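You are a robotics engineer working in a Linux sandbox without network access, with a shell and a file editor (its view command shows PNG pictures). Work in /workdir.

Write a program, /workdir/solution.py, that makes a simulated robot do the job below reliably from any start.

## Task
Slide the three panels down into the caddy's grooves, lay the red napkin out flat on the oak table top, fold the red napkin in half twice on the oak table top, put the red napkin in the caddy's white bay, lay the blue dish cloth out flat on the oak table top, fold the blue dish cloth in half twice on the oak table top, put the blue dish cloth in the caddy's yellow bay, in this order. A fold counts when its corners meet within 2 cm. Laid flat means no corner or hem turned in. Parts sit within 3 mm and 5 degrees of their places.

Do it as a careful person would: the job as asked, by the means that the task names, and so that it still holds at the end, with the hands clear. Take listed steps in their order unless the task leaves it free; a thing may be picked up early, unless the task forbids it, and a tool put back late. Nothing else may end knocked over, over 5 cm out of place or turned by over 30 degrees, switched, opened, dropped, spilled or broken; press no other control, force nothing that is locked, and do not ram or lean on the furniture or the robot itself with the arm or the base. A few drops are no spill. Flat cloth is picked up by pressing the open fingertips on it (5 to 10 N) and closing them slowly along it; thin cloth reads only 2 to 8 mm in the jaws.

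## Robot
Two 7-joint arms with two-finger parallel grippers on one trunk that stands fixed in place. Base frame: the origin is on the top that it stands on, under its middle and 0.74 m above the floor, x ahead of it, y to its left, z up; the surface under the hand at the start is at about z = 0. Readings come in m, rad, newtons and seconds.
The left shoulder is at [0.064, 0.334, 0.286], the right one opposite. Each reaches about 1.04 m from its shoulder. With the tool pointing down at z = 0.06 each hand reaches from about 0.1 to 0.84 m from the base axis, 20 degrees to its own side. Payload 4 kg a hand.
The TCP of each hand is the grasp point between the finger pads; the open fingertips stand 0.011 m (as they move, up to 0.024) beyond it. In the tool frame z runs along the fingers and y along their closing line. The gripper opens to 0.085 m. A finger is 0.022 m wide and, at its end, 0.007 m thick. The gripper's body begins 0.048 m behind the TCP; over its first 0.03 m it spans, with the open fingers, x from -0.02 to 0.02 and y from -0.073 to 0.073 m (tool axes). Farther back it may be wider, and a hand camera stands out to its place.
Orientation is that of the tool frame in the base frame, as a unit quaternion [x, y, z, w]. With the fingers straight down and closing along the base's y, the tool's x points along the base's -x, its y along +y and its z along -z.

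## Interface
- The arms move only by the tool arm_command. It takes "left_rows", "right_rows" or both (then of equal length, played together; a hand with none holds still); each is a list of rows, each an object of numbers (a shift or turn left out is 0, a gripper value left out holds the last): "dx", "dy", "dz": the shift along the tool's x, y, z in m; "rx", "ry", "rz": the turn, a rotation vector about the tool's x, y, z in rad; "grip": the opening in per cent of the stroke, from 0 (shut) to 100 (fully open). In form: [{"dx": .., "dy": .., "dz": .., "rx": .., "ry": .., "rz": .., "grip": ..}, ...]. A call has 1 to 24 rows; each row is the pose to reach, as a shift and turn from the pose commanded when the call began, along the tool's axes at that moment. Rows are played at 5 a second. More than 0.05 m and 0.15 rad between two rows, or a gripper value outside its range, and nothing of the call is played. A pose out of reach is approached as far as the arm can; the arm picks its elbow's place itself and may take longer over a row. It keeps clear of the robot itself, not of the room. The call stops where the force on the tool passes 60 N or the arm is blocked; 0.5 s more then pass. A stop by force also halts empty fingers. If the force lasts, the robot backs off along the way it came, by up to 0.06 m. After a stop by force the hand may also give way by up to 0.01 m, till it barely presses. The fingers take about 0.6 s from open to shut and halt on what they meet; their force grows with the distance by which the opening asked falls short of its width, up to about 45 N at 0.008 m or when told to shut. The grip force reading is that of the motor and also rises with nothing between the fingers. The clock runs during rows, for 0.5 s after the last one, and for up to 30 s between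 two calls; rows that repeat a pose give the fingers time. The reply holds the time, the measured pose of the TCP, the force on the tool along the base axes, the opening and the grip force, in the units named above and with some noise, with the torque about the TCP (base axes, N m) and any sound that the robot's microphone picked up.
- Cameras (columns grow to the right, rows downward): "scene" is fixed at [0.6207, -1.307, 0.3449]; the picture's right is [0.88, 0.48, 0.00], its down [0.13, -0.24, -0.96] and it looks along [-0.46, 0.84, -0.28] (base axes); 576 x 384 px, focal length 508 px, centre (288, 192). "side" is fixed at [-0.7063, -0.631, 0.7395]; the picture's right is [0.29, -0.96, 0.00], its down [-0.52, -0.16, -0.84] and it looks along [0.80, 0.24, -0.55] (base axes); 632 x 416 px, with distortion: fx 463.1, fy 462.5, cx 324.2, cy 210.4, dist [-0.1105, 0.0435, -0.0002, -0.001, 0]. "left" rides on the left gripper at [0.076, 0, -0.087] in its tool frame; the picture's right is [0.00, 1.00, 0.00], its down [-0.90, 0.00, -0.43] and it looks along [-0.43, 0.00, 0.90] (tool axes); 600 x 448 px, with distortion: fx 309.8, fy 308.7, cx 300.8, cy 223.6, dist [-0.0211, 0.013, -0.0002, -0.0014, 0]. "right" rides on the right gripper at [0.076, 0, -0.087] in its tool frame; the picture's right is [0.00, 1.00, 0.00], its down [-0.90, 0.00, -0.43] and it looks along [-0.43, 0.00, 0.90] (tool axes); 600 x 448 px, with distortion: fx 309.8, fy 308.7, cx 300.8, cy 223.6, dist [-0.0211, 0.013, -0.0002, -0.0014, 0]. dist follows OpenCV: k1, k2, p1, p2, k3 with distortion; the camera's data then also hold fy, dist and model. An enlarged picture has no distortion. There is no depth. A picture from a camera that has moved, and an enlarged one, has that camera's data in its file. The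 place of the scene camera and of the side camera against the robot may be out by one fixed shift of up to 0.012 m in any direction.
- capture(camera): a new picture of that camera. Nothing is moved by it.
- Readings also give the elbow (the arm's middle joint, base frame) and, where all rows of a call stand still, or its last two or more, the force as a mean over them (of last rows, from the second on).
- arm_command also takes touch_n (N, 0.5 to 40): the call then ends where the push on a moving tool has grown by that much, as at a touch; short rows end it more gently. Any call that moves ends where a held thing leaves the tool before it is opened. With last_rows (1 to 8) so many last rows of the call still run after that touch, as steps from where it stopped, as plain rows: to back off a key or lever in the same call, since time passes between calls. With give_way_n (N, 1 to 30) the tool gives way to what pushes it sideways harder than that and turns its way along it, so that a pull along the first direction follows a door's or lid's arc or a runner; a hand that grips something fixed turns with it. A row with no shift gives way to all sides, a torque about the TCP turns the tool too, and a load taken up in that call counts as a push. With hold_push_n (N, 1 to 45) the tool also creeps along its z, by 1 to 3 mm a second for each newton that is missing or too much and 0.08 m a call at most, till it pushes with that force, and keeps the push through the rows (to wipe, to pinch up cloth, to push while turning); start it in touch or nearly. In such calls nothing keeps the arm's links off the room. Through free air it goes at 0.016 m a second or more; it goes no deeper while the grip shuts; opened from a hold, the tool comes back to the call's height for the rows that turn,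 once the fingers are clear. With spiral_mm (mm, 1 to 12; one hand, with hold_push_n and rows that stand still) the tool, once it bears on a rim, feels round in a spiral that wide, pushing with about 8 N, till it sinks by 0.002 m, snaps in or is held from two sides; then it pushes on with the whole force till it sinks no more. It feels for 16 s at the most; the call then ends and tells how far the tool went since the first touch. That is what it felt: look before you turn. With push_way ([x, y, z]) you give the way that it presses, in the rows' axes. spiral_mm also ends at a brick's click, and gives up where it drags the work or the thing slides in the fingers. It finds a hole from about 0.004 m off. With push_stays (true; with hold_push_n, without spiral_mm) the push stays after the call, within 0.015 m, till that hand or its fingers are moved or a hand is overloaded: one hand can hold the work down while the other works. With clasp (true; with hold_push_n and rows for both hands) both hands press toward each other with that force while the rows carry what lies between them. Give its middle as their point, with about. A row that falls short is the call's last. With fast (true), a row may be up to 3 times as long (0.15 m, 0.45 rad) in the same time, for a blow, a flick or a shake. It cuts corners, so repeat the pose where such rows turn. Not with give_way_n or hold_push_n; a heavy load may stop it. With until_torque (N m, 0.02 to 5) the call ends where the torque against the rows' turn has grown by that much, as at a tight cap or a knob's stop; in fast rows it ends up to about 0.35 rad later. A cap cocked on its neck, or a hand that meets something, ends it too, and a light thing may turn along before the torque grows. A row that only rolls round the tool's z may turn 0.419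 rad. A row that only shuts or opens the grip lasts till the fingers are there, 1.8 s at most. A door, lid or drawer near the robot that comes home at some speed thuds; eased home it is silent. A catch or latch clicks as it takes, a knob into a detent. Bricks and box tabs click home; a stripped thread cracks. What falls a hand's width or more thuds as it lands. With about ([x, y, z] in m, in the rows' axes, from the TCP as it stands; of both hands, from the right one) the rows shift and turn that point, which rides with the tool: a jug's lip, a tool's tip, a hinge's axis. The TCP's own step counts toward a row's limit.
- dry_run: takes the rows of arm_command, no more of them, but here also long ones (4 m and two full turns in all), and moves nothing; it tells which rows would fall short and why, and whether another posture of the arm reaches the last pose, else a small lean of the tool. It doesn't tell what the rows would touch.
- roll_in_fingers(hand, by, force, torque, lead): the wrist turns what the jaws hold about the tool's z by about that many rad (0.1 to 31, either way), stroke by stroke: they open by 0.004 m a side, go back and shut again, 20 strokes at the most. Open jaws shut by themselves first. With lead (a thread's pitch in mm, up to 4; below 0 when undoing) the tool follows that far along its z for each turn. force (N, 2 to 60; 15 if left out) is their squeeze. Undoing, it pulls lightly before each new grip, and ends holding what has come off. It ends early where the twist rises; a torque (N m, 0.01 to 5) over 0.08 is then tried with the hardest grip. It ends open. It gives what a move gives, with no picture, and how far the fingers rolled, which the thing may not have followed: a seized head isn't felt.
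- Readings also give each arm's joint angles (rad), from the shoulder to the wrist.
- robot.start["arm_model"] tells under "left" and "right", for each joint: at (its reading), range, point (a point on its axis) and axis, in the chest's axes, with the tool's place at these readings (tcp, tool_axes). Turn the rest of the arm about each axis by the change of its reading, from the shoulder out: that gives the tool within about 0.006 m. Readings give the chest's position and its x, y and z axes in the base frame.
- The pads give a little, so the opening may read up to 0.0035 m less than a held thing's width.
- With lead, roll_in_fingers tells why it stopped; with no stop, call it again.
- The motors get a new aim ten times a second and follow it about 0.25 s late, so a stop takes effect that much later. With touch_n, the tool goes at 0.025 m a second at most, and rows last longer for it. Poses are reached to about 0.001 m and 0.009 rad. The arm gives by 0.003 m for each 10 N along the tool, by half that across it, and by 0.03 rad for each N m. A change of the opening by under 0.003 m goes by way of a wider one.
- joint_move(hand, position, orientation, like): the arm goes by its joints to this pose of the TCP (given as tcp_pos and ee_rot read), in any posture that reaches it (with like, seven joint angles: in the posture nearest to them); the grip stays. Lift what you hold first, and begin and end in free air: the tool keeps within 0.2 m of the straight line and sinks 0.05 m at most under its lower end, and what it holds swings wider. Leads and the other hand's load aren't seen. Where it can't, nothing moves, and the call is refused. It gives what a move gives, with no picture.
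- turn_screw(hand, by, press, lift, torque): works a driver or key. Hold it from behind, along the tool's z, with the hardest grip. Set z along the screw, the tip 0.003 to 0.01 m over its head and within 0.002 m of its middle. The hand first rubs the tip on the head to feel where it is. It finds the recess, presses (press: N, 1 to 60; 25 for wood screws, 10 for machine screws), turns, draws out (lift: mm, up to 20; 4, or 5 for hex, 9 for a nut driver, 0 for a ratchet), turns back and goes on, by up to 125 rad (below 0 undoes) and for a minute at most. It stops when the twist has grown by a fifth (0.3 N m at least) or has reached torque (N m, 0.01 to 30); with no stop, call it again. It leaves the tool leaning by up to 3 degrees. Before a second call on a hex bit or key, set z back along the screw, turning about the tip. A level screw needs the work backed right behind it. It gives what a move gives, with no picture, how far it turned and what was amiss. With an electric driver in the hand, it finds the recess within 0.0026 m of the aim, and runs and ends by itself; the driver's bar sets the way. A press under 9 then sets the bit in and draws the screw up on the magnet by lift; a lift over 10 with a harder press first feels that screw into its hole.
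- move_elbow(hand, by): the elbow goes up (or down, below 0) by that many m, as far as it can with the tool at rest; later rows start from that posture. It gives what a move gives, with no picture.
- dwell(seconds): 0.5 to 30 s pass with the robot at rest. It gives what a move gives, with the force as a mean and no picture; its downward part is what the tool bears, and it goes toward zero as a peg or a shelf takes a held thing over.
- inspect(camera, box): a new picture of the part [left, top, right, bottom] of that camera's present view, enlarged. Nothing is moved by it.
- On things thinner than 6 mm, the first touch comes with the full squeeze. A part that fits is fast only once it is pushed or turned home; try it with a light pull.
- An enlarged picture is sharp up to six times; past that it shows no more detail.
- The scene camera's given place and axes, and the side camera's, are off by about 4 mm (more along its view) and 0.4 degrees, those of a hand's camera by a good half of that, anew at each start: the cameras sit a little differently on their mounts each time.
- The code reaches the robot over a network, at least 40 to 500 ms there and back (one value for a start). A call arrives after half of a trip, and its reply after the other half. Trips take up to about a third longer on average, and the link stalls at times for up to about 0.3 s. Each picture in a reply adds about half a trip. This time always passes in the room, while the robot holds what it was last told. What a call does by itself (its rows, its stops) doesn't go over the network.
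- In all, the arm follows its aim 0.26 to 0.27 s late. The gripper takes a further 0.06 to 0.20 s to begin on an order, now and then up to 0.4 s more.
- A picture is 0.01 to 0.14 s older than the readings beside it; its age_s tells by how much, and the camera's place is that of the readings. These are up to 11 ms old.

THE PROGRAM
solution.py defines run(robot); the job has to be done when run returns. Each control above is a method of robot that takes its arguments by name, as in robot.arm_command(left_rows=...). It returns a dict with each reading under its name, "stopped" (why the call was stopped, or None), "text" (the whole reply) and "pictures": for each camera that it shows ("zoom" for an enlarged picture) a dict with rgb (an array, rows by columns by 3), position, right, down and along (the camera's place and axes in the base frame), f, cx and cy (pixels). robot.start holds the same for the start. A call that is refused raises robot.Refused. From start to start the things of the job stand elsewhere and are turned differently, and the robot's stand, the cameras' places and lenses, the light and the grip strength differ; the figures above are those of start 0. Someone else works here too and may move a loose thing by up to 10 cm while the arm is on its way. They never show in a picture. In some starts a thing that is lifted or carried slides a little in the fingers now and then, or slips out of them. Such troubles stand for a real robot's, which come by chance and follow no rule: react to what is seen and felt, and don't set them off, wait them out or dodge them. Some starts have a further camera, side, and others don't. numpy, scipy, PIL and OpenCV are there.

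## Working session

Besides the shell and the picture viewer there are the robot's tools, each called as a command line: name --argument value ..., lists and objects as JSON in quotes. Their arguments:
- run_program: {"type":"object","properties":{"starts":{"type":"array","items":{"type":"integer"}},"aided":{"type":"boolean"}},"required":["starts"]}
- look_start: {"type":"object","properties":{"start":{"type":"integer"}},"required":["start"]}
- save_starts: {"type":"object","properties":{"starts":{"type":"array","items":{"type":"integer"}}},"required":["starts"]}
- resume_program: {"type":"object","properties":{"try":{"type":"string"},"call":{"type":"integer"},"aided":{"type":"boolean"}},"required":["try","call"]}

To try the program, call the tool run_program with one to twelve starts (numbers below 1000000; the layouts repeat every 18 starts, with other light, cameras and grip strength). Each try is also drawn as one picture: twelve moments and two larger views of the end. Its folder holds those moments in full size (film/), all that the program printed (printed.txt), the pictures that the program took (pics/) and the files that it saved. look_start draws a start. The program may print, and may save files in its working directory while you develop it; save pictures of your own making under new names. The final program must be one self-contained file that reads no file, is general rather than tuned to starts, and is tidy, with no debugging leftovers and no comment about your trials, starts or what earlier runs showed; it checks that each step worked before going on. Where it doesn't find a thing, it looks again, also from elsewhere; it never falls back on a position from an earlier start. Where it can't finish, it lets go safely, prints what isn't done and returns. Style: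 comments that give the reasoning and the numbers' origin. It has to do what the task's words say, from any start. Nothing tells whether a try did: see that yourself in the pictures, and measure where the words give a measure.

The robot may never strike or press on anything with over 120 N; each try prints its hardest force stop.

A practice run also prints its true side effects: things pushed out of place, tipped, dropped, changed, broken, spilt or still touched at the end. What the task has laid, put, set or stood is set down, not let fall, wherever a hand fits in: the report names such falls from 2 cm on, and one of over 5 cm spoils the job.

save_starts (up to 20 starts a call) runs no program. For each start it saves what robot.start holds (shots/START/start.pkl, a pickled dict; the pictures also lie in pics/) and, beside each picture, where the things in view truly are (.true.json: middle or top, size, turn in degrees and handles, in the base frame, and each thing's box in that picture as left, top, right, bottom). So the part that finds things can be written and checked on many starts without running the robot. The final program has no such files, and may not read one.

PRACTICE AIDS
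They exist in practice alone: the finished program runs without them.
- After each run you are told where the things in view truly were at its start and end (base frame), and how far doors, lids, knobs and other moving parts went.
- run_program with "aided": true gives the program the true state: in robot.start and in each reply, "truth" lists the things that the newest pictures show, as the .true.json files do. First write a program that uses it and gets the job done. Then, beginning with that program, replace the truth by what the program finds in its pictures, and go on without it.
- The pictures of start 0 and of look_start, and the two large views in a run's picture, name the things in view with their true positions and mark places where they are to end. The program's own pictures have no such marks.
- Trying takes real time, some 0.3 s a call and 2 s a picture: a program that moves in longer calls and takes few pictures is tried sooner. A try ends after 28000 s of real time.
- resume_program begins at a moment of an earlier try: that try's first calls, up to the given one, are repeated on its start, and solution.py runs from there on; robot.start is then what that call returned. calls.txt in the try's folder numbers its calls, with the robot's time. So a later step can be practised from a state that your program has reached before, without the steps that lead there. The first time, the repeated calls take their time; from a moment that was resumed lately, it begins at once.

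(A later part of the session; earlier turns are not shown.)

```bash
cd /workdir; cat src/b_see.py; cat src/e_cloth.py
```

```text
# ---------------------------------------------------------------------------------------------
# Pictures
# ---------------------------------------------------------------------------------------------

def project(picture, points):
    """Base-frame points to pixels, with (0, 0) at the middle of the first pixel."""
    rays = np.asarray(points, float) - picture['position']
    depth = np.maximum(rays @ picture['along'], 1e-3)
    x, y = rays @ picture['right'] / depth, rays @ picture['down'] / depth
    if picture.get('dist') is not None:
        k1, k2, p1, p2, k3 = picture['dist']
        r2 = np.minimum(x * x + y * y, 3.0)
        gain = 1 + r2 * (k1 + r2 * (k2 + r2 * k3))
        x, y = x * gain + 2 * p1 * x * y + p2 * (r2 + 2 * x * x), y * gain + p1 * (r2 + 2 * y * y) + 2 * p2 * x * y
    return np.stack([picture['cx'] + picture['f'] * x, picture['cy'] + picture.get('fy', picture['f']) * y], -1) - 0.5


def disc(radius):
    return cv2.getStructuringElement(cv2.MORPH_ELLIPSE, (2 * radius + 1, 2 * radius + 1))


def opened(mask, radius):
    return cv2.morphologyEx(mask.astype(np.uint8), cv2.MORPH_OPEN, disc(radius))


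class TopView:
    """A picture redrawn as a true-to-scale map of a level plane: up is +x, left is +y."""

    def __init__(self, picture, centre, half, z=0.002, scale=0.001):
        self.centre, self.scale, self.size = np.array(centre[:2], float), scale, int(2 * half / scale)
        rows, columns = np.mgrid[:self.size, :self.size]
        xy = self.place(np.stack([columns, rows], -1))
        uv = project(picture, np.dstack([xy, np.full(rows.shape, z)])).astype(np.float32)
        height, width = picture['rgb'].shape[:2]
        self.seen = (uv[..., 0] > 1) & (uv[..., 0] < width - 2) & (uv[..., 1] > 1) & (uv[..., 1] < height - 2)
        self.uv, self.rgb = uv, cv2.remap(picture['rgb'], uv, None, cv2.INTER_LINEAR)

    def redrawn(self, mask):
        return cv2.remap(mask.astype(np.uint8), self.uv, None, cv2.INTER_NEAREST)

    def place(self, pixel):
        return self.centre - (np.asarray(pixel, float)[..., ::-1] - (self.size - 1) / 2) * self.scale

    def pixel(self, place):
        return ((self.centre - np.asarray(place)[..., :2]) / self.scale + (self.size - 1) / 2)[..., ::-1]

    def sample(self, image, place):
        uv = np.clip(np.round(self.pixel(place)).astype(int), 0, self.size - 1)
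        return image[uv[..., 1], uv[..., 0]]


def tints(rgb, oak=(0, 0, 1)):
    """log(R/G), log(G/B) and brightness. Taken against the oak's, they are free of light and colour cast."""
    smooth = cv2.GaussianBlur(rgb.astype(np.float32), (0, 0), 0.8) + 4
    return (np.log(smooth[..., 0] / smooth[..., 1]) - oak[0], np.log(smooth[..., 1] / smooth[..., 2]) - oak[1],
            smooth.mean(2) / oak[2])


def oak_tints(rgb, seen=True):
    rg, gb, light = tints(rgb)
    oak = seen & (gb > 0.36) & (gb < 1.0) & (rg > 0.12) & (rg < 0.75)
    return [np.median(v[oak]) for v in (rg, gb, light)] if oak.sum() > 200 else [0.43, 0.6, 110]


class Tip:
    """A point of a cloth's outline. Quality, 0 to 1, tells how much it looks like a true corner."""

    def __init__(self, p, inward, quality):
        self.p, self.inward, self.quality = p, inward, quality


class Quad:
    """Four straight lines fitted to an outline, and how the outline departs from them."""

    def __init__(self, outline):
        box = cv2.boxPoints(cv2.minAreaRect((outline * 1000).astype(np.float32))).astype(float) / 1000
        box = box[np.argsort([heading(p - box.mean(0)) for p in box])]
        normals, offsets, self.bulge = [], [], 0.0
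        for a, b in zip(box, np.roll(box, -1, 0)):
            u, length = unit(b - a), norm(b - a)
            along, depth = (outline - a) @ u, (outline - a) @ perp(u)
            side = (np.abs(along / length - 0.5) < 0.35) & (depth < 0.4 * min(norm(box[1] - box[0]), norm(box[2] - box[1])))
            if side.sum() < 10:
                raise ValueError('not four-sided')
            along, depth = along[side], depth[side]
            weight = np.ones(len(along))
            for _ in range(8):      # reweighting lets a turned-in corner drop out of the fit
                slope, level = np.polyfit(along, depth, 1, w=weight)
                error = depth - level - slope * along
                weight = 1 / (1 + (error / 0.003) ** 2)
            self.bulge = max(self.bulge, np.abs(error[np.abs(along / length - 0.5) < 0.22]).max(initial=0))
            normals.append(perp(unit(u + slope * perp(u))))
            offsets.append(normals[-1] @ (a + level * perp(u)))
        self.corners = np.array([np.linalg.solve([normals[i - 1], normals[i]], [offsets[i - 1], offsets[i]]) for i in range(4)])
        self.inward = np.array([unit(normals[i - 1] + normals[i]) for i in range(4)])
        self.skew = max(abs(normals[i - 1] @ normals[i]) for i in range(4))
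        # How far the cloth stops short of each corner, measured along the diagonal.
        self.missing = np.array([((outline - c) @ d).min() for c, d in zip(self.corners, self.inward)])
        self.edges = np.roll(self.corners, -1, 0) - self.corners
        self.sides = np.linalg.norm(self.edges, axis=1)
        self.centre = self.corners.mean(0)

    def axis(self, way):
        """The quad's axis nearest to `way`, with its extent along and across that axis."""
        axes = [(self.edges[i] - self.edges[i + 2]) / 2 for i in range(2)]
        along, across = sorted(axes, key=lambda a: -abs(unit(a) @ way))
        return unit(along) * np.sign(along @ way), norm(along), norm(across)


class Cloth:
    """The red or the blue cloth, with its white stripes, as it lies in a top view. Area 0: not seen."""

    def __init__(self, view, colour):
        self.view, self.area = view, 0.0
        rg, gb, light = tints(view.rgb, oak_tints(view.rgb, view.seen))
        dyed = ((rg - gb > 0.45) & (rg > 0.15)) if colour == 'red' else ((gb < -0.65) & (rg < -0.4))
        dyed = opened(dyed & view.seen, 1)
        # White counts only within a stripe's width (18 mm) of the dye.
        near = cv2.dilate(opened(dyed, 2), disc(round(0.018 / view.scale))) > 0
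        white = near & view.seen & (gb < -0.22) & (light > 0.45)
        both = cv2.morphologyEx((dyed | white).astype(np.uint8), cv2.MORPH_CLOSE, disc(1))
        both = cv2.morphologyEx(both, cv2.MORPH_OPEN, np.ones((2, 2), np.uint8), anchor=(0, 0)) | dyed
        contours = cv2.findContours(both, cv2.RETR_EXTERNAL, cv2.CHAIN_APPROX_NONE)[0]
        contour = max(contours, key=cv2.contourArea, default=None)
        if contour is None or cv2.contourArea(contour) * view.scale ** 2 < 0.002:
            return
        self.mask = cv2.drawContours(np.zeros_like(both), [contour], -1, 1, -1)
        self.white = white & (dyed == 0) & (self.mask > 0)
        self.area = self.mask.sum() * view.scale ** 2
        self.depth = cv2.distanceTransform(self.mask, cv2.DIST_L2, 5) * view.scale
        self.cut_off = bool((np.pad(cv2.dilate(self.mask, disc(2)), 1, 'edge') > 0)[~np.pad(view.seen, 1)].any())
        self.points = view.place(np.argwhere(self.mask[::4, ::4])[:, ::-1] * 4)
        self.centre = self.points.mean(0)
        ring = view.place(np.vstack([contour[:, 0], contour[:1, 0]]))
        run = np.r_[0, np.cumsum(np.linalg.norm(np.diff(ring, axis=0), axis=1))]
        self.outline = np.stack([np.interp(np.arange(0, run[-1], 0.001), run, ring[:, k]) for k in range(2)], 1)
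        if self.bends(8).sum() < 0:
            self.outline = self.outline[::-1]      # counter-clockwise, a point each millimetre

    def bends(self, reach):
        """The outline's turning angle at each point, between chords of `reach` millimetres."""
        a, b = self.outline - np.roll(self.outline, reach, 0), np.roll(self.outline, -reach, 0) - self.outline
        return np.arctan2(a[:, 0] * b[:, 1] - a[:, 1] * b[:, 0], (a * b).sum(1))

    def creases(self):
        """0 to 1 for each pixel: the shading that a flap's edge, a pleat or a bunch leaves on the dye."""
        shade = np.log(cv2.GaussianBlur(self.view.rgb.max(2).astype(np.float32), (0, 0), 1.5) + 8)
        slope = np.hypot(cv2.Sobel(shade, cv2.CV_32F, 1, 0), cv2.Sobel(shade, cv2.CV_32F, 0, 1)) / 8
        plain = (self.depth > 0.005) & (cv2.dilate(self.white.astype(np.uint8), disc(5)) == 0)
        return np.clip((slope - 0.006) / 0.01, 0, 1) * plain

    def tips(self):
        """The outline's points. A true corner is a smooth right angle with the stripes along one side."""
        middle, wide = self.bends(22), self.bends(45)
        creases = self.view.sample(self.creases(), self.points)
        stripes = cv2.GaussianBlur(self.white.astype(np.float32), (0, 0), 3)
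        slope = cv2.Sobel(stripes, cv2.CV_32F, 0, 1) + 1j * cv2.Sobel(stripes, cv2.CV_32F, 1, 0)
        slope = self.view.sample(slope * (self.depth > 0.008), self.points)
        count, taken, tips = len(wide), [], []
        for i in np.argsort(-(middle + wide)):
            if middle[i] + wide[i] < 1.2 or any(abs(wrap(i - j, count)) < 45 for j in taken):
                continue
            p = self.outline[i]
            inward = unit(unit(self.outline[(i + 40) % count] - p) + unit(self.outline[i - 40] - p))
            distance = np.linalg.norm(self.points - p, axis=1)
            close = slope[distance < 0.11]
            # Fourth powers make both sides of a right angle alike: 1 if the stripes run along one of them.
            aligned = -np.real((close ** 4).sum() * np.exp(-4j * heading(inward))) / ((np.abs(close) ** 4).sum() + 1e-6)
            quality = np.exp(-((wide[i] - 1.5) / 0.6) ** 2 - creases[distance < 0.07].mean() / 0.15)
            taken.append(i)
            tips.append(Tip(p, inward, quality * (0.7 + 0.3 * aligned)))
        return tips

    def quad(self):
        """The fitted quad, or None if the cloth is nothing like a rectangle."""
        try:
            quad = Quad(self.outline)
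        except (ValueError, np.linalg.LinAlgError):
            return None
        return quad if quad.skew < 0.35 and quad.bulge < 0.03 else None
# ---------------------------------------------------------------------------------------------
# Cloth
# ---------------------------------------------------------------------------------------------

CLOTH = 0.275                    # a cloth's side


class ClothJob:
    """Lays one cloth flat, folds it twice and puts it away."""

    def __init__(self, arms, colour):
        self.arms, self.colour = arms, colour
        self.let_go_at = []
        self.dice = np.random.default_rng(0)

    def look(self, xy=WORK, name=''):
        far = abs(xy[1]) > 0.5
        hand = 'left' if xy[1] > 0.15 else 'right'
        picture = self.arms.look_down(hand, xy, 0.5 if far else 0.6, np.pi / 2 if far else np.pi)
        cloth = Cloth(TopView(picture, xy, 0.27), self.colour)
        cloth.name = keep(picture, name); draw(cloth)  #DEV
        return cloth

    def touch_down(self, poses):
        """From free air down to the table, gently for the last centimetre."""
        self.arms.move({h: [p.but(rise=0.025), p.but(rise=0.011)] for h, p in poses.items()})
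        self.arms.move({h: p.but(rise=-0.012) for h, p in poses.items()}, step=0.004, touch_n=3)

    def pinch(self, poses, press=7):
        """Presses the open fingertips on the cloth and shuts them slowly. Returns the hands that hold."""
        self.touch_down(poses)
        rows = {h + '_rows': [{'grip': 100 * p.gap / STROKE * f} for f in (1, 1, 0.8, 0.6, 0.4, 0.2, 0)]
                for h, p in poses.items()}
        self.arms.call('arm_command', **rows, hold_push_n=press)
        state(self.arms, 'pinched')  #DEV
        return [h for h in poses if self.arms.width(h) > EMPTY]

    def reach_and_pinch(self, poses, press=7):
        goals = {h: p.but(z=CRUISE) for h, p in poses.items()}
        if len(goals) == 1:
            other = OTHER[next(iter(goals))]
            goals[other] = PARKED[other].but(shift=(0, 0.1 * SIDE[other]) if other == 'left' else (0, -0.1))
        self.arms.travel(goals)
        return self.pinch(poses, press)

    def let_go(self, hands, gap=0.05):
        now = {h: self.arms.pose(h) for h in hands}
        self.arms.move({h: [p.but(gap=gap * f) for f in (0.33, 0.67, 1, 1)] + [p.but(z=max(p.p[2], CRUISE), gap=gap)]
                        for h, p in now.items()})

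    def drag_out(self, cloth):
        """Lifts the cloth by its best corner and trails it across the work place, which shakes out the heap."""
        hand = 'left' if cloth.centre[1] > WORK[1] else 'right'
        options = []
        for tip in cloth.tips():
            spot = tip.p + 0.021 * tip.inward
            score = tip.quality + 8 * cloth.view.sample(cloth.depth, tip.p + 0.06 * tip.inward) + 0.1 * self.dice.random()
            options += [(score - 0.01 * abs(yaw - np.pi), spot, yaw, tip) for yaw in yaws_for(hand, spot, tip.inward)]
        if not options:
            raise Trouble('no corner within reach')
        _, spot, yaw, tip = max(options, key=lambda option: option[0])
        draw(cloth, [(spot, tip.inward, 0.05)])  #DEV
        if not self.reach_and_pinch({hand: fingertips(spot, 0, yaw, gap=0.05)}):
            raise Trouble('the pinch missed')
        side = SIDE[hand]
        easy = np.clip(yaw, 0.4 * np.pi, 1.6 * np.pi)
        way = [Pose(at(spot, 0.1), yaw)]
        if cloth.centre[1] < -0.45:      # the whole diagonal, 0.39 m, must hang clear of the caddy
            way += [Pose([0.36, min(spot[1] + 0.08, -0.66), 0.33], easy), Pose([0.33, -0.64, 0.5], easy),
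                    Pose([0.37, -0.22, 0.5], easy)]
        else:
            way += [Pose(at(WORK + side * 0.22 * Y, 0.45), easy)]
        self.arms.move({hand: way})
        self.arms.move({hand: [Pose(at(WORK + side * 0.2 * Y, 0.4), easy), Pose(at(WORK - side * 0.18 * Y, 0.032), easy)]}, step=0.035)
        self.let_go_at = [self.arms.pose(hand).p[:2]]
        self.let_go([hand])

    def corner_pairs(self, cloth, noise):
        """Pairs of tips, best first: a hem's length apart, with all the cloth to one side of them."""
        tips, pairs = cloth.tips(), []
        for tip in tips:
            # What the fingers just held is often still bunched; what hung free has opened.
            held = any(norm(tip.p - p) < 0.06 for p in self.let_go_at)
            tip.score = 0.5 * tip.quality - 0.15 * held + noise * self.dice.random()
        for i, a in enumerate(tips):
            for b in tips[:i]:
                length = norm(a.p - b.p) / CLOTH
                aside = (cloth.points - a.p) @ perp(unit(a.p - b.p))
                astride = min((aside > 0.01).mean(), (aside < -0.01).mean())
                if 0.5 < length < 1.3:
                    pairs.append((min(length, 0.95) - 4 * max(0, length - 1.04) - 2.5 * astride + a.score + b.score, a, b))
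        return [pair[1:] for pair in sorted(pairs, key=lambda pair: -pair[0])]

    @staticmethod
    def lifting_rows(grips, way):
        """Up from two pinches to where the cloth hangs free, turning the line between the hands to y."""
        middle, half = (grips['left'].p + grips['right'].p)[:2] / 2, (grips['left'].p - grips['right'].p)[:2] / 2
        turn = wrap(np.pi / 2 - heading(half))
        start, count = WORK - way * 0.18 * X, int(max(9, abs(turn) / 0.1 + 4))
        ways = {}
        for hand, grip in grips.items():
            ranges = np.array([yaw_range(hand, Pose(at(WORK + (x, 0.12 * SIDE[hand]), 0), 0)) for x in (-0.18, 0.18)])
            yaw = np.clip(grip.yaw + turn, ranges[:, 0].max(), ranges[:, 1].min())
            ways[hand] = []
            for i in range(1, count + 1):
                done = max(0, (i - 3) / (count - 3))
                xy = middle + (start - middle) * i / count + SIDE[hand] * 0.96 * turned(half, turn * done)
                ways[hand].append(Pose(at(xy, TIP + 0.32 * min(1, i / 8)), grip.yaw + (yaw - grip.yaw) * done))
        twist = sum(abs(ways[hand][-1].yaw - grips[hand].yaw - turn) for hand in HANDS)
        return ways, abs(turn), twist

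    def plan_lift(self, cloth, a, b):
        """The cheapest way to take two tips in two hands, or None."""
        plans = []
        body = np.sign((cloth.centre - a.p) @ perp(a.p - b.p))
        for tips, way in (((a, b), body), ((b, a), -body)):
            spots = [tip.p + 0.021 * tip.inward for tip in tips]
            for left in yaws_for('left', spots[0], tips[0].inward):
                for right in yaws_for('right', spots[1], tips[1].inward):
                    grips = {'left': fingertips(spots[0], 0, left, gap=0.05), 'right': fingertips(spots[1], 0, right, gap=0.05)}
                    ways, turn, twist = self.lifting_rows(grips, way)
                    if turn > 2.1 or not all(reachable(h, pose, 0.1) for h in HANDS for pose in ways[h][2::3]):
                        continue
                    stages = [grips, {h: grips[h].but(z=CRUISE) for h in HANDS}] + [{h: ways[h][i] for h in HANDS} for i in (3, 6, -1)]
                    room = min(map(clearance, stages))
                    if room > 0.015:
                        plans.append((0.5 * turn + 2 * twist + 20 * max(0, 0.05 - room), grips, ways, way))
        return min(plans, key=lambda plan: plan[0], default=None)

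    def spread(self, cloth, noise=0.0):
        """Lifts the cloth by two corners, draws the hem taut and lays it down trailing. False if no pair will do."""
        plan = next(filter(None, (self.plan_lift(cloth, a, b) for a, b in self.corner_pairs(cloth, noise)[:4])), None)
        if plan is None:
            return False
        _, grips, ways, way = plan
        draw(cloth, [(g.p[:2], perp(direction(g.yaw)), 0.05) for g in grips.values()])  #DEV
        if len(self.reach_and_pinch(grips)) < 2:
            raise Trouble('a pinch missed')
        self.arms.move(ways, step=0.048)
        self.arms.move({h: ways[h][-1].but(xy=(ways[h][-1].p[0], WORK[1] + SIDE[h] * 0.19)) for h in HANDS}, step=0.004, touch_n=2)
        state(self.arms, 'taut')  #DEV
        now = self.arms.poses()
        half = (now['left'].p[1] - now['right'].p[1]) / 2 - 0.003
        path = ((-0.18, 0.31), (0.11, 0.035), (0.13, 0.03))      # 45 degrees down, so the cloth rolls out without slack
        self.arms.move({h: [now[h].but(xy=WORK + (way * x, SIDE[h] * half), z=z) for x, z in path] for h in HANDS}, step=0.03)
        self.let_go_at = [self.arms.pose(h).p[:2] for h in HANDS]
        self.let_go(HANDS)
        return True

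    def plan_fold(self, quad, way, target):
        """Both hands on the fold line, and their path. Returns (clearance, grips, lift, lay-down) or None."""
        u, length, breadth = quad.axis(way)
        half = breadth / 2 - 0.022
        plans = []
        for flip in (1, -1):
            grips, lifts, lays = {}, {}, {}
            for hand in HANDS:
                out, level = flip * SIDE[hand] * perp(u), flip * SIDE[hand] * perp(way)
                splay = 0.13 if half < 0.08 else 0.0       # close together, the wrists must lean apart
                spot = quad.centre + half * out
                yaws = [y for y in yaws_for(hand, spot, u, splay * out) if direction(y) @ out < 0]      # cameras outward
                if not yaws:
                    break
                yaw = yaws[0] + wrap(heading(way) - heading(u))
                grips[hand] = fingertips(spot, 0, yaws[0], splay * out, 0.05)
                start, top = target - 0.13 * way + half * level, length / 2 + 0.025
                lifts[hand] = [fingertips(spot, top, yaws[0], splay * out), fingertips(start, top, yaw, splay * level)]
                lays[hand] = [fingertips(start + x * way, z, yaw, splay * level + lean * way)
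                              for x, z, lean in ((0.01, top - 0.03, 0), (0.14, 0.019, 0.5), (0.17, 0.013, 0.5))]
            else:
                stages = [grips] + [{h: (lifts[h] + lays[h])[i] for h in HANDS} for i in range(5)]
                if all(reachable(h, stage[h]) for stage in stages for h in HANDS):
                    plans.append((min(map(clearance, stages)), grips, lifts, lays))
        return max((plan for plan in plans if plan[0] > 0.012), key=lambda plan: plan[0], default=None)

    def fold(self, cloth, way, target):
        """Lifts the cloth by its fold line, so that the halves hang even, and lays it down trailing."""
        plan = self.plan_fold(cloth.quad(), way, target)
        if plan is None:
            raise Trouble('the fold line is out of reach')
        room, grips, lifts, lays = plan
        draw(cloth, [(g.p[:2], perp(direction(g.yaw)), 0.05) for g in grips.values()], 'room %.3f' % room)  #DEV
        if len(self.reach_and_pinch(grips, 8)) < 2:
            raise Trouble('a pinch missed')
        self.arms.move(lifts, step=0.03)
        peek(self.arms, (self.arms.pose('left').p + self.arms.pose('right').p) / 2 - [0, 0, 0.09], 0.16, 'zhang')  #DEV
        self.arms.move(lays, step=0.02)
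        # Opened a little, the rear finger tips the pinched ridge forward on its way out.
        self.arms.move({h: [lays[h][-1].but(gap=0.013), lays[h][-1].but(gap=0.021), lays[h][-1].but(shift=0.035 * way, rise=0.03),
                            lays[h][-1].but(shift=0.035 * way, z=CRUISE, lean=lifts[h][-1].lean)] for h in HANDS}, step=0.02)
```

```bash
cd /workdir; cat src/d_panels.py
```

```text
# ---------------------------------------------------------------------------------------------
# Panels. Only the right hand reaches the caddy.
# ---------------------------------------------------------------------------------------------

GRIP_HEIGHT = TALL - 0.02        # TCP above a held panel's foot: the fingertips stay 6 mm above the stand's rails
PASS = 0.028                     # opening that passes over a panel and between its neighbours
OVERVIEWS = ((0.17, -0.66), (0.2, -0.8), (0.32, -0.5), (0.05, -0.6), (0.45, -0.7), (0.4, -0.2), (0.4, 0.1))
CLEAR_SPOT = np.array([0.42, -0.12])      # free oak, where a panel is set down to be taken anew


def gripper_points(gap):
    """Points on fingers, knuckles and camera housing (tool frame), at that opening."""
    tip, half = finger_length(gap), gap / 2
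    slabs = [(0.011, half, half + 0.007, tip), (0.011, half, half + 0.009, tip - 0.015), (0.011, half, half + 0.016, tip - 0.033),
             (0.02, half, half + 0.03, -0.04), (0.02, 0.0, 0.073, -0.055)]
    points = [[x, side * y, z] for wide, inner, outer, z in slabs for side in (-1, 1)
              for x in np.linspace(-wide, wide, 5) for y in np.linspace(inner, outer, 4)]
    return np.array(points + [[x, y, -0.06] for x in (0.05, 0.08, 0.11) for y in (-0.03, 0, 0.03)])


class PanelJob:
    """Slides the three panels into the caddy's grooves."""

    def __init__(self, arms):
        self.arms, self.caddy, self.stand = arms, None, None
        self.filled, self.standing = set(), []
        self.drags, self.missed = 0, False
        self.dice = np.random.default_rng(0)      # so that a second attempt is not the first one over again

    def look(self, xy, height=0.5, yaw=np.pi / 2):
        picture = self.arms.look_down('right', xy, height, yaw if xy[1] < -0.3 else np.pi)
        show(picture, 'look', True)  #DEV
        return picture

    def find_caddy(self):
        """Finds the caddy. Views half a turn apart also tell how the hand camera sits on its mount."""
        for xy in OVERVIEWS:
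            pictures = [self.look(xy, 0.6)]
            caddy = Caddy.find(pictures[0], xy)
            if caddy is not None:
                pictures += [self.look(caddy.xy, 0.5, 1.45 * np.pi), self.look(caddy.xy - 0.04 * Y)]
                error = caddy.fit(pictures, calibrate=True)
                if caddy.match > 0.5:
                    self.caddy = caddy
                    self.arms.camera_error['right'] = self.arms.camera_error.get('right', 0) + error
                    return
        raise GiveUp('the caddy is not to be seen')

    def look_at_caddy(self, along=0.0):
        picture = self.look(self.caddy.groove(along) - 0.04 * Y)
        self.caddy.fit([picture])
        if self.caddy.match < 0.5:
            self.find_caddy()
            picture = self.look(self.caddy.groove(along) - 0.04 * Y)
        return picture

    def in_groove(self, index):
        return Panel(self.caddy.groove(index), self.caddy.yaw + np.pi / 2, FLOOR)

    def is_seated(self, index):
        """Seen at a slant, a panel's top stands out against oak or floor; 3 mm too high, it misses by a pixel or two."""
        picture = self.look_at_caddy(0.65 * np.sign(self.caddy.along[0]) * (index == 0))
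        share = self.in_groove(index).edge_points(picture, 2)[3]
        say('seated?', index, share)  #DEV
        return share > 0.55

    def known(self):
        return [self.in_groove(index) for index in self.filled] + self.standing

    def known_green(self):
        return self.caddy.solids()[:-1] + [solid for panel in self.known() for solid in panel.solids()]

    def standing_at(self, picture, xy, yaw):
        """The panel that stands near xy, in the stand or on the table, or None."""
        in_stand = self.stand is None or norm(xy - CLEAR_SPOT) > 0.2
        panel = Panel(xy, yaw, STAND if in_stand else 0.0)
        panel.fit([picture])
        return panel if panel.match > 0.6 else None

    def survey(self, places):
        """Looks at these places in turn till a panel is found. Returns a standing one, or the patch of a fallen one."""
        for xy in places:
            picture = self.look(xy, 0.5 if xy is places[0] else 0.6)
            shown = [panel for panel in self.standing if norm(panel.xy - xy) < 0.15]
            self.standing = [panel for panel in self.standing if panel not in shown]
            self.standing += filter(None, (self.standing_at(picture, panel.xy, panel.yaw) for panel in shown))
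            for middle, length, width, _ in green_patches(picture, xy, self.known_green(), STAND + 0.045):
                if 0.17 < norm(length) < 0.23 and width < 0.045:
                    self.standing += filter(None, [self.standing_at(picture, middle, heading(length))])
            if self.stand is None and len(self.standing) == 3:
                self.stand = Stand(np.mean([panel.xy for panel in self.standing], 0), self.standing[0].yaw)
            patches = green_patches(picture, xy, self.known_green(), 0.02)
            say('survey', f3(xy), len(self.standing), [round(p[3] * 1e4, 1) for p in patches])  #DEV
            if patches and patches[0][3] > 0.0008:
                return patches[0]
            if self.standing and (len(self.standing) + len(self.filled) >= 3 or xy is places[-1]):
                return None
        raise GiveUp('no panel is to be seen')

    def holds(self, hand, width):
        return abs(self.arms.width(hand) - width + 0.001) < 0.004      # the pads give a little

    def holds_something(self, hand):
        return 0.004 < self.arms.width(hand) < 0.075 and self.arms.reading[hand + '_grip_force'] > 5

    def take(self, panel, lean):
        """Grips a standing panel at the middle of its top and draws it up."""
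        yaw = np.pi + wrap(panel.yaw, np.pi)

        def grip(rise, gap=None):
            return Pose(at(panel.xy, panel.foot + GRIP_HEIGHT + rise), yaw, -lean * direction(yaw), gap)
        self.arms.travel({'right': grip(0.055, PASS)})
        self.arms.move({'right': grip(0.055)})
        before = panel.xy.copy()
        panel.fit([self.arms.picture('right')])
        if panel.match < 0.6 or norm(panel.xy - before) > 0.008:
            raise Trouble('the panel is not where it was')
        yaw = np.pi + wrap(panel.yaw, np.pi)
        if self.arms.move({'right': [grip(0.04), grip(0)]}, step=0.01, touch_n=5):
            raise Trouble('the fingers met something')
        self.arms.move({'right': [grip(0, gap) for gap in (0.02, 0.012, 0, 0)]})
        if not self.holds('right', THICK):
            raise Trouble('the grip missed the panel')
        self.standing.remove(panel)
        self.arms.move({'right': grip(0.03)}, step=0.015)

    def slide_in(self, index, lean):
        """One end first, as there is about 0.5 mm of play and a push on one end turns the panel in the pads.

        The end under the camera goes in 8 mm lower and 5 mm short of its groove's back. Drawn up to
        that back, it brings the other end over its groove. The loose caddy yields by what is left."""
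        arms = self.arms
        yaw = np.pi / 2 + wrap(self.caddy.yaw, np.pi)
        out, tilt = -direction(yaw), 0.04
        corner = self.caddy.groove(index) + (LONG / 2 - 0.005) * out

        def pose(z, aside=0.0, swing=0.0, tilt=tilt):
            """With the leading corner at height z, and the other end swung round it."""
            u = turned(out, swing / LONG)
            return Pose(at(corner + aside * perp(out) - (LONG / 2 - GRIP_HEIGHT * tilt) * u, z + GRIP_HEIGHT + LONG / 2 * tilt),
                        yaw + swing / LONG, (lean + tilt) * u)

        def height():
            return arms.pose('right').p[2] - pose(0).p[2]

        def lower(z):
            return arms.move({'right': pose(z)}, step=0.004, touch_n=1.8)

        def twist():
            return np.array(arms.reading['right_ft_torque'][:2]) @ perp(out)

        sweep = np.array([0.25, 0.5, 0.75, 1, 1, 0.65, 0.35, 0, -0.25, -0.5, -0.75, -1, -1, -0.5, 0, 0])
        arms.travel({'right': pose(RIM + 0.03)})
        dev_carry(self)  #DEV
        arms.move({'right': pose(RIM + 0.03)})
        if self.caddy.edge_points(arms.picture('right'), 4)[3] < 0.4:
            raise Trouble('the caddy is not where it was')
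        rim = None      # the height at which the second end rests on the rim
        for attempt in range(9):
            # A weak grip lets the panel turn before a touch is felt, so the torque is heeded too.
            if not lower(RIM - 0.016 if rim is None else rim - 0.007) and abs(twist()) < 0.1:
                break
            arms.bear('right', [arms.pose('right')] * 4, 2)
            z = height()
            if z > RIM + 0.008:
                raise Trouble('the panel has slid down in the fingers')
            say('slide', attempt, 'z %.1f T %.2f' % (1e3 * (z - RIM), twist()))  #DEV
            if twist() < -0.08:       # the leading end bears: feel sideways for its groove
                arms.bear('right', [pose(z, aside=(0.002 + 0.0003 * attempt) * s) for s in sweep], 2)
            elif twist() > 0.06 or z < RIM - 0.008:
                if rim is not None:
                    arms.bear('right', [pose(z, swing=(0.002 + 0.0003 * attempt) * s) for s in sweep], 2)
                    if height() < rim - 0.004:
                        break
                rim, z = z if rim is None else rim, z + 0.001
                arms.move({'right': pose(z)})
                start, corner = arms.pose('right').p[:2], corner + 0.011 * out
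                arms.move({'right': pose(z)}, step=0.0012, touch_n=2)
                corner = corner + ((arms.pose('right').p[:2] - start) @ out - 0.011) * out
                say('  drawn %.1f' % (1e3 * (arms.pose('right').p[:2] - start) @ out))  #DEV
        else:
            raise Trouble('the panel does not enter')
        arms.move({'right': [pose(height(), tilt=0), pose(FLOOR - 0.005, tilt=0)]}, step=0.004, touch_n=10)
        true_panel(arms, 'seat')  #DEV
        self.release('right', PASS)

    def release(self, hand, gap):
        now = self.arms.pose(hand)
        half_way = (gap + self.arms.width(hand)) / 2
        self.arms.move({hand: [now.but(gap=half_way), now.but(gap=gap), now, now.but(p=now.p - 0.05 * now.R[:, 2])]}, step=0.025)

    def lift(self, hand):
        """A panel weighs 1 N; one that pulls harder is fast in the caddy, and is let go of."""
        start = self.arms.pose(hand)
        if self.arms.move({hand: start.but(rise=0.05)}, step=0.005, touch_n=4):
            state(self.arms, 'lift')  #DEV
            self.arms.move({hand: start}, step=0.005)
            self.release(hand, min(self.arms.width(hand) + 0.02, STROKE))
            raise Trouble('the panel is stuck')

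    def set_down(self, hand, pose, gap):
        """Takes what the hand holds to that pose, lowers it till it bears and lets go."""
        self.arms.travel({hand: pose.but(z=0.13), OTHER[hand]: PARKED[OTHER[hand]]})
        self.arms.move({hand: pose.but(z=0.022)}, step=0.005, touch_n=8)
        self.release(hand, gap)

    def grips_on_fallen(self, middle, axes):
        """Grips on a panel that lies anyhow: over its foot and top edge, or on its faces.

        Each is (cost, how far the hand would run into things, pose, width, whether ready to hand over)."""
        along, normal, up = axes.T
        around = [self.caddy] + self.known() + [self.stand] * (self.stand is not None)
        grips = []
        for closing, width, down, reach, depths in ((up, TALL, normal, THICK / 2, (0.024, 0.016, 0.011, 0.0075)),
                                                    (normal, THICK, up, TALL / 2, (0.035, 0.027, 0.02))):
            down, gap = -down * np.sign(down[2]), min(width + 0.018, STROKE)
            points = gripper_points(gap)
            roll = np.clip(np.arctan2(closing[2], -down[2]), -0.5, 0.5)      # what would set the fingers upright
            for x, pitch, turn, depth, side in product((0, 0.02, -0.02, 0.034, -0.034, 0.045, -0.045), (0, 0.3, -0.3),
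                                                       (0, roll / 2, roll), depths, (1, -1)):
                y = side * (np.cos(turn) * closing + np.sin(turn) * down)
                z = np.cos(pitch) * (np.cos(turn) * down - np.sin(turn) * closing) + np.sin(pitch) * along
                tips = middle + x * along + (depth - reach + abs(np.sin(turn)) * width / 2) * z
                pose = Pose.from_axes(tips - finger_length(gap) * z, np.stack([np.cross(y, z), y, z], 1), gap)
                low = yaw_range('right', pose)[0]
                pose = pose.but(yaw=low + (pose.yaw - low) % (2 * np.pi))
                if z[2] < -0.6 and all(reachable('right', p) for p in (pose, pose.but(z=CRUISE))):
                    body = pose.p + points @ pose.R.T
                    sunk = max(0.0, (np.max([thing.height(body[:, :2]) for thing in around], 0) - body[:, 2]).max())
                    # Flat, with its top edge at the tool's -y and gripped off its middle, it leaves room for the left hand.
                    ready = width == TALL and side < 0 and pitch == turn == 0 and abs(x) == 0.034 and abs(normal[2]) > 0.99
                    grips.append((300 * sunk + 10 * abs(x) + abs(pitch) + abs(turn) + z[2] - 10 * depth - ready, sunk, pose, width, ready))
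        return grips

    def drag_free(self, middle, axes):
        """Presses shut fingertips on a panel that leaves the jaws no room, and draws it toward more room."""
        offset = middle[:2] - self.caddy.xy
        aside, along = offset @ perp(self.caddy.along), unit(axes[:2, 0]) * np.sign(axes[0, 0])
        if abs(aside) < BEAM:
            way = [0.03 * unit(self.caddy.groove(0.5 * np.sign(offset @ self.caddy.along)) - middle[:2])]
        else:       # out of the lane between caddy and stand, then away from the caddy
            out = max(0.04, 0.27 - middle[0]) * along
            way = [out, out + 0.03 * np.sign(aside) * perp(self.caddy.along)]
        pose = fingertips(middle, middle[2], np.pi + wrap(heading(along), np.pi), gap=0.0)
        self.arms.travel({'right': pose.but(rise=0.04)})
        self.arms.move({'right': pose.but(rise=-0.005)}, step=0.005, touch_n=3)
        self.arms.bear('right', [self.arms.pose('right').but(shift=shift) for shift in [0 * X] + way], 5, step=0.008)

    def rescue(self, patch):
        """Gets a panel that has fallen or jammed a step nearer to standing on clear oak. Returns where to look next."""
        xy, length = patch[:2]
        pictures = [self.look(xy + shift, 0.45) for shift in (-0.11 * X - 0.03 * Y, 0.11 * X - 0.03 * Y, 0.1 * Y)]
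        middle, axes, share = fit_fallen(pictures, self.known_green(), xy, heading(length))
        for index in {-1, 0, 1} - self.filled:      # it may have dropped right into a groove
            if norm(middle - at(self.caddy.groove(index), FLOOR + TALL / 2)) < 0.02 and self.is_seated(index):
                self.filled.add(index)
                return []
        if share < 0.6:
            raise Trouble('something green is there, but no panel')
        grips = self.grips_on_fallen(middle, axes)
        dev_fallen(self, pictures, middle, axes, share, grips)  #DEV
        _, sunk, pose, width, ready = min(grips, key=lambda grip: grip[0] + 0.05 * self.dice.random(), default=(0, 1, 0, 0, 0))
        if sunk > 0.003 + 0.004 * self.drags or self.missed:
            self.drags, self.missed = self.drags + 1, False
            self.drag_free(middle, axes)
            return [self.arms.pose('right').p[:2]]
        back, self.missed = -pose.R[:, 2], True
        self.arms.travel({'right': pose.but(p=pose.p + 0.06 * back)})
        beyond = np.clip((pose.p - middle) @ back + 0.001 + (TALL - width) / 2, 0.002, 0.01)      # deeper, if there is room after all
        self.arms.move({'right': [pose.but(p=pose.p + 0.02 * back), pose.but(p=pose.p - beyond * back)]}, step=0.006, touch_n=5)
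        now = self.arms.pose('right')
        self.arms.move({'right': [now.but(p=now.p + (0.001 + finger_length(max(gap, width)) - finger_length(pose.gap)) * back, gap=gap)
                                  for gap in (pose.gap - 0.006, pose.gap - 0.012, width, width - 0.015, width - 0.015)]})
        state(self.arms, 'rescue grip')  #DEV
        if self.arms.width('right') < max(width - 0.01, 0.004) or self.arms.width('right') > width + 0.006:
            self.release('right', pose.gap)
            raise Trouble('the grip missed the panel')
        self.drags, self.missed = 0, False
        self.lift('right')
        if ready:
            self.hand_over(pose.R.T @ (middle - now.p))
        elif width == TALL:      # laid flat on clear oak, it is ready for that grip
            self.set_down('right', Pose(at(CLEAR_SPOT, 0), np.pi, gap=None).but(lean=self.level_lean(pose.R.T @ axes[:, 1])), STROKE)
        else:                    # held upright it just stands; held upside down it is tipped over
            self.set_down('right', Pose(at(CLEAR_SPOT, 0), np.pi, UPRIGHT if axes[2, 2] > 0 else 0.5 * Y), 0.06)
        return [CLEAR_SPOT]

    @staticmethod
    def level_lean(normal):
        """The lean at which a hand at yaw pi holds a panel level, given the panel's normal in the tool frame."""
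        return np.array([normal[0], -normal[1]]) * np.sign(normal[2])

    def hand_over(self, middle):
        """The right hand turns a panel that it holds by its edges upright; the left takes it and stands it up."""
        upright = Pose(at(CLEAR_SPOT + 0.09 * Y, 0.15), np.pi, -np.pi / 2 * Y)
        self.arms.travel({'right': upright.but(z=CRUISE, lean=UPRIGHT), 'left': PARKED['left']})
        self.arms.move({'right': upright})
        p, R = self.arms.frame('right')
        spot = p + R @ (middle + [0.021 * np.sign(middle[0]), 0, 0])      # 55 mm from the right hand's finger
        grip = Pose(at(spot, spot[2] - TALL / 2 + GRIP_HEIGHT), np.pi, gap=0.035)
        self.arms.move({'left': [grip.but(shift=0.12 * Y, rise=0.08), grip.but(rise=0.06)]})
        self.arms.move({'left': grip}, step=0.01, touch_n=5)
        self.arms.move({'left': [self.arms.pose('left').but(gap=gap) for gap in (0.025, 0.015, 0, 0)]})
        state(self.arms, 'handed')  #DEV
        if not self.holds('left', THICK):
            raise Trouble('the left hand missed the panel')
        self.release('right', STROKE)
        self.arms.move({'right': [upright.but(shift=-0.12 * Y), PARKED['right'].but(z=0.2, yaw=np.pi)]})
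        self.set_down('left', Pose(at(CLEAR_SPOT + 0.06 * Y, 0), np.pi), 0.05)

    def free_hands(self):
        """After trouble: an empty hand makes way, and what a hand still holds is set down on clear oak."""
        holding = [hand for hand in HANDS if self.holds_something(hand)]
        if len(holding) == 2:
            self.release(holding.pop(), STROKE)
        for hand in holding:
            other = self.arms.pose(OTHER[hand])
            self.arms.move({OTHER[hand]: other.but(shift=0.06 * SIDE[OTHER[hand]] * Y, z=max(other.p[2], CRUISE))})
            if self.arms.pose(hand).p[2] < 0.1:
                self.lift(hand)
            self.set_down(hand, Pose(at(CLEAR_SPOT, 0), np.pi), min(self.arms.width(hand) + 0.04, STROKE))

    def fill_next(self):
        """Takes the standing panel nearest to hand to the free groove nearest to the robot. Returns where to look next."""
        index = min({-1, 0, 1} - self.filled, key=lambda index: self.caddy.groove(index)[0])
        yaw = np.pi / 2 + wrap(self.caddy.yaw, np.pi)
        # Close to its own base the arm needs the wrist tipped outward, in the panel's plane.
        lean = next((lean for lean in np.arange(0, 0.6, 0.05)
                     if reachable('right', Pose(at(self.caddy.groove(index), 0.06), yaw, -lean * direction(yaw)))), 0.0)
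        self.take(min(self.standing, key=lambda panel: (panel.foot, norm(panel.xy - self.caddy.xy))), lean)
        self.slide_in(index, lean)
        if not self.is_seated(index):
            return [self.caddy.groove(0.0 if index else 0.7)]
        self.filled.add(index)
        return []

    def run(self):
        self.find_caddy()
        places, upset = [np.array(OVERVIEWS[1])], False
        for _ in range(24):
            try:
                if upset:
                    self.free_hands()
                    self.arms.park()
                    self.look_at_caddy()
                    upset = False
                patch = self.survey(places + [np.array(xy) for xy in OVERVIEWS]) if places or not self.standing else None
                places = self.fill_next() if patch is None else self.rescue(patch)
                if len(self.filled) == 3:
                    return
            except Trouble as trouble:
                say('TROUBLE', trouble); state(self.arms, 'grip force %s' % self.arms.reading['right_grip_force'])  #DEV
                places, upset = [self.arms.pose('right').p[:2]] * (not self.holds_something('right')) + [CLEAR_SPOT], True
        raise GiveUp('%d of the panels are in their grooves' % len(self.filled))
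```

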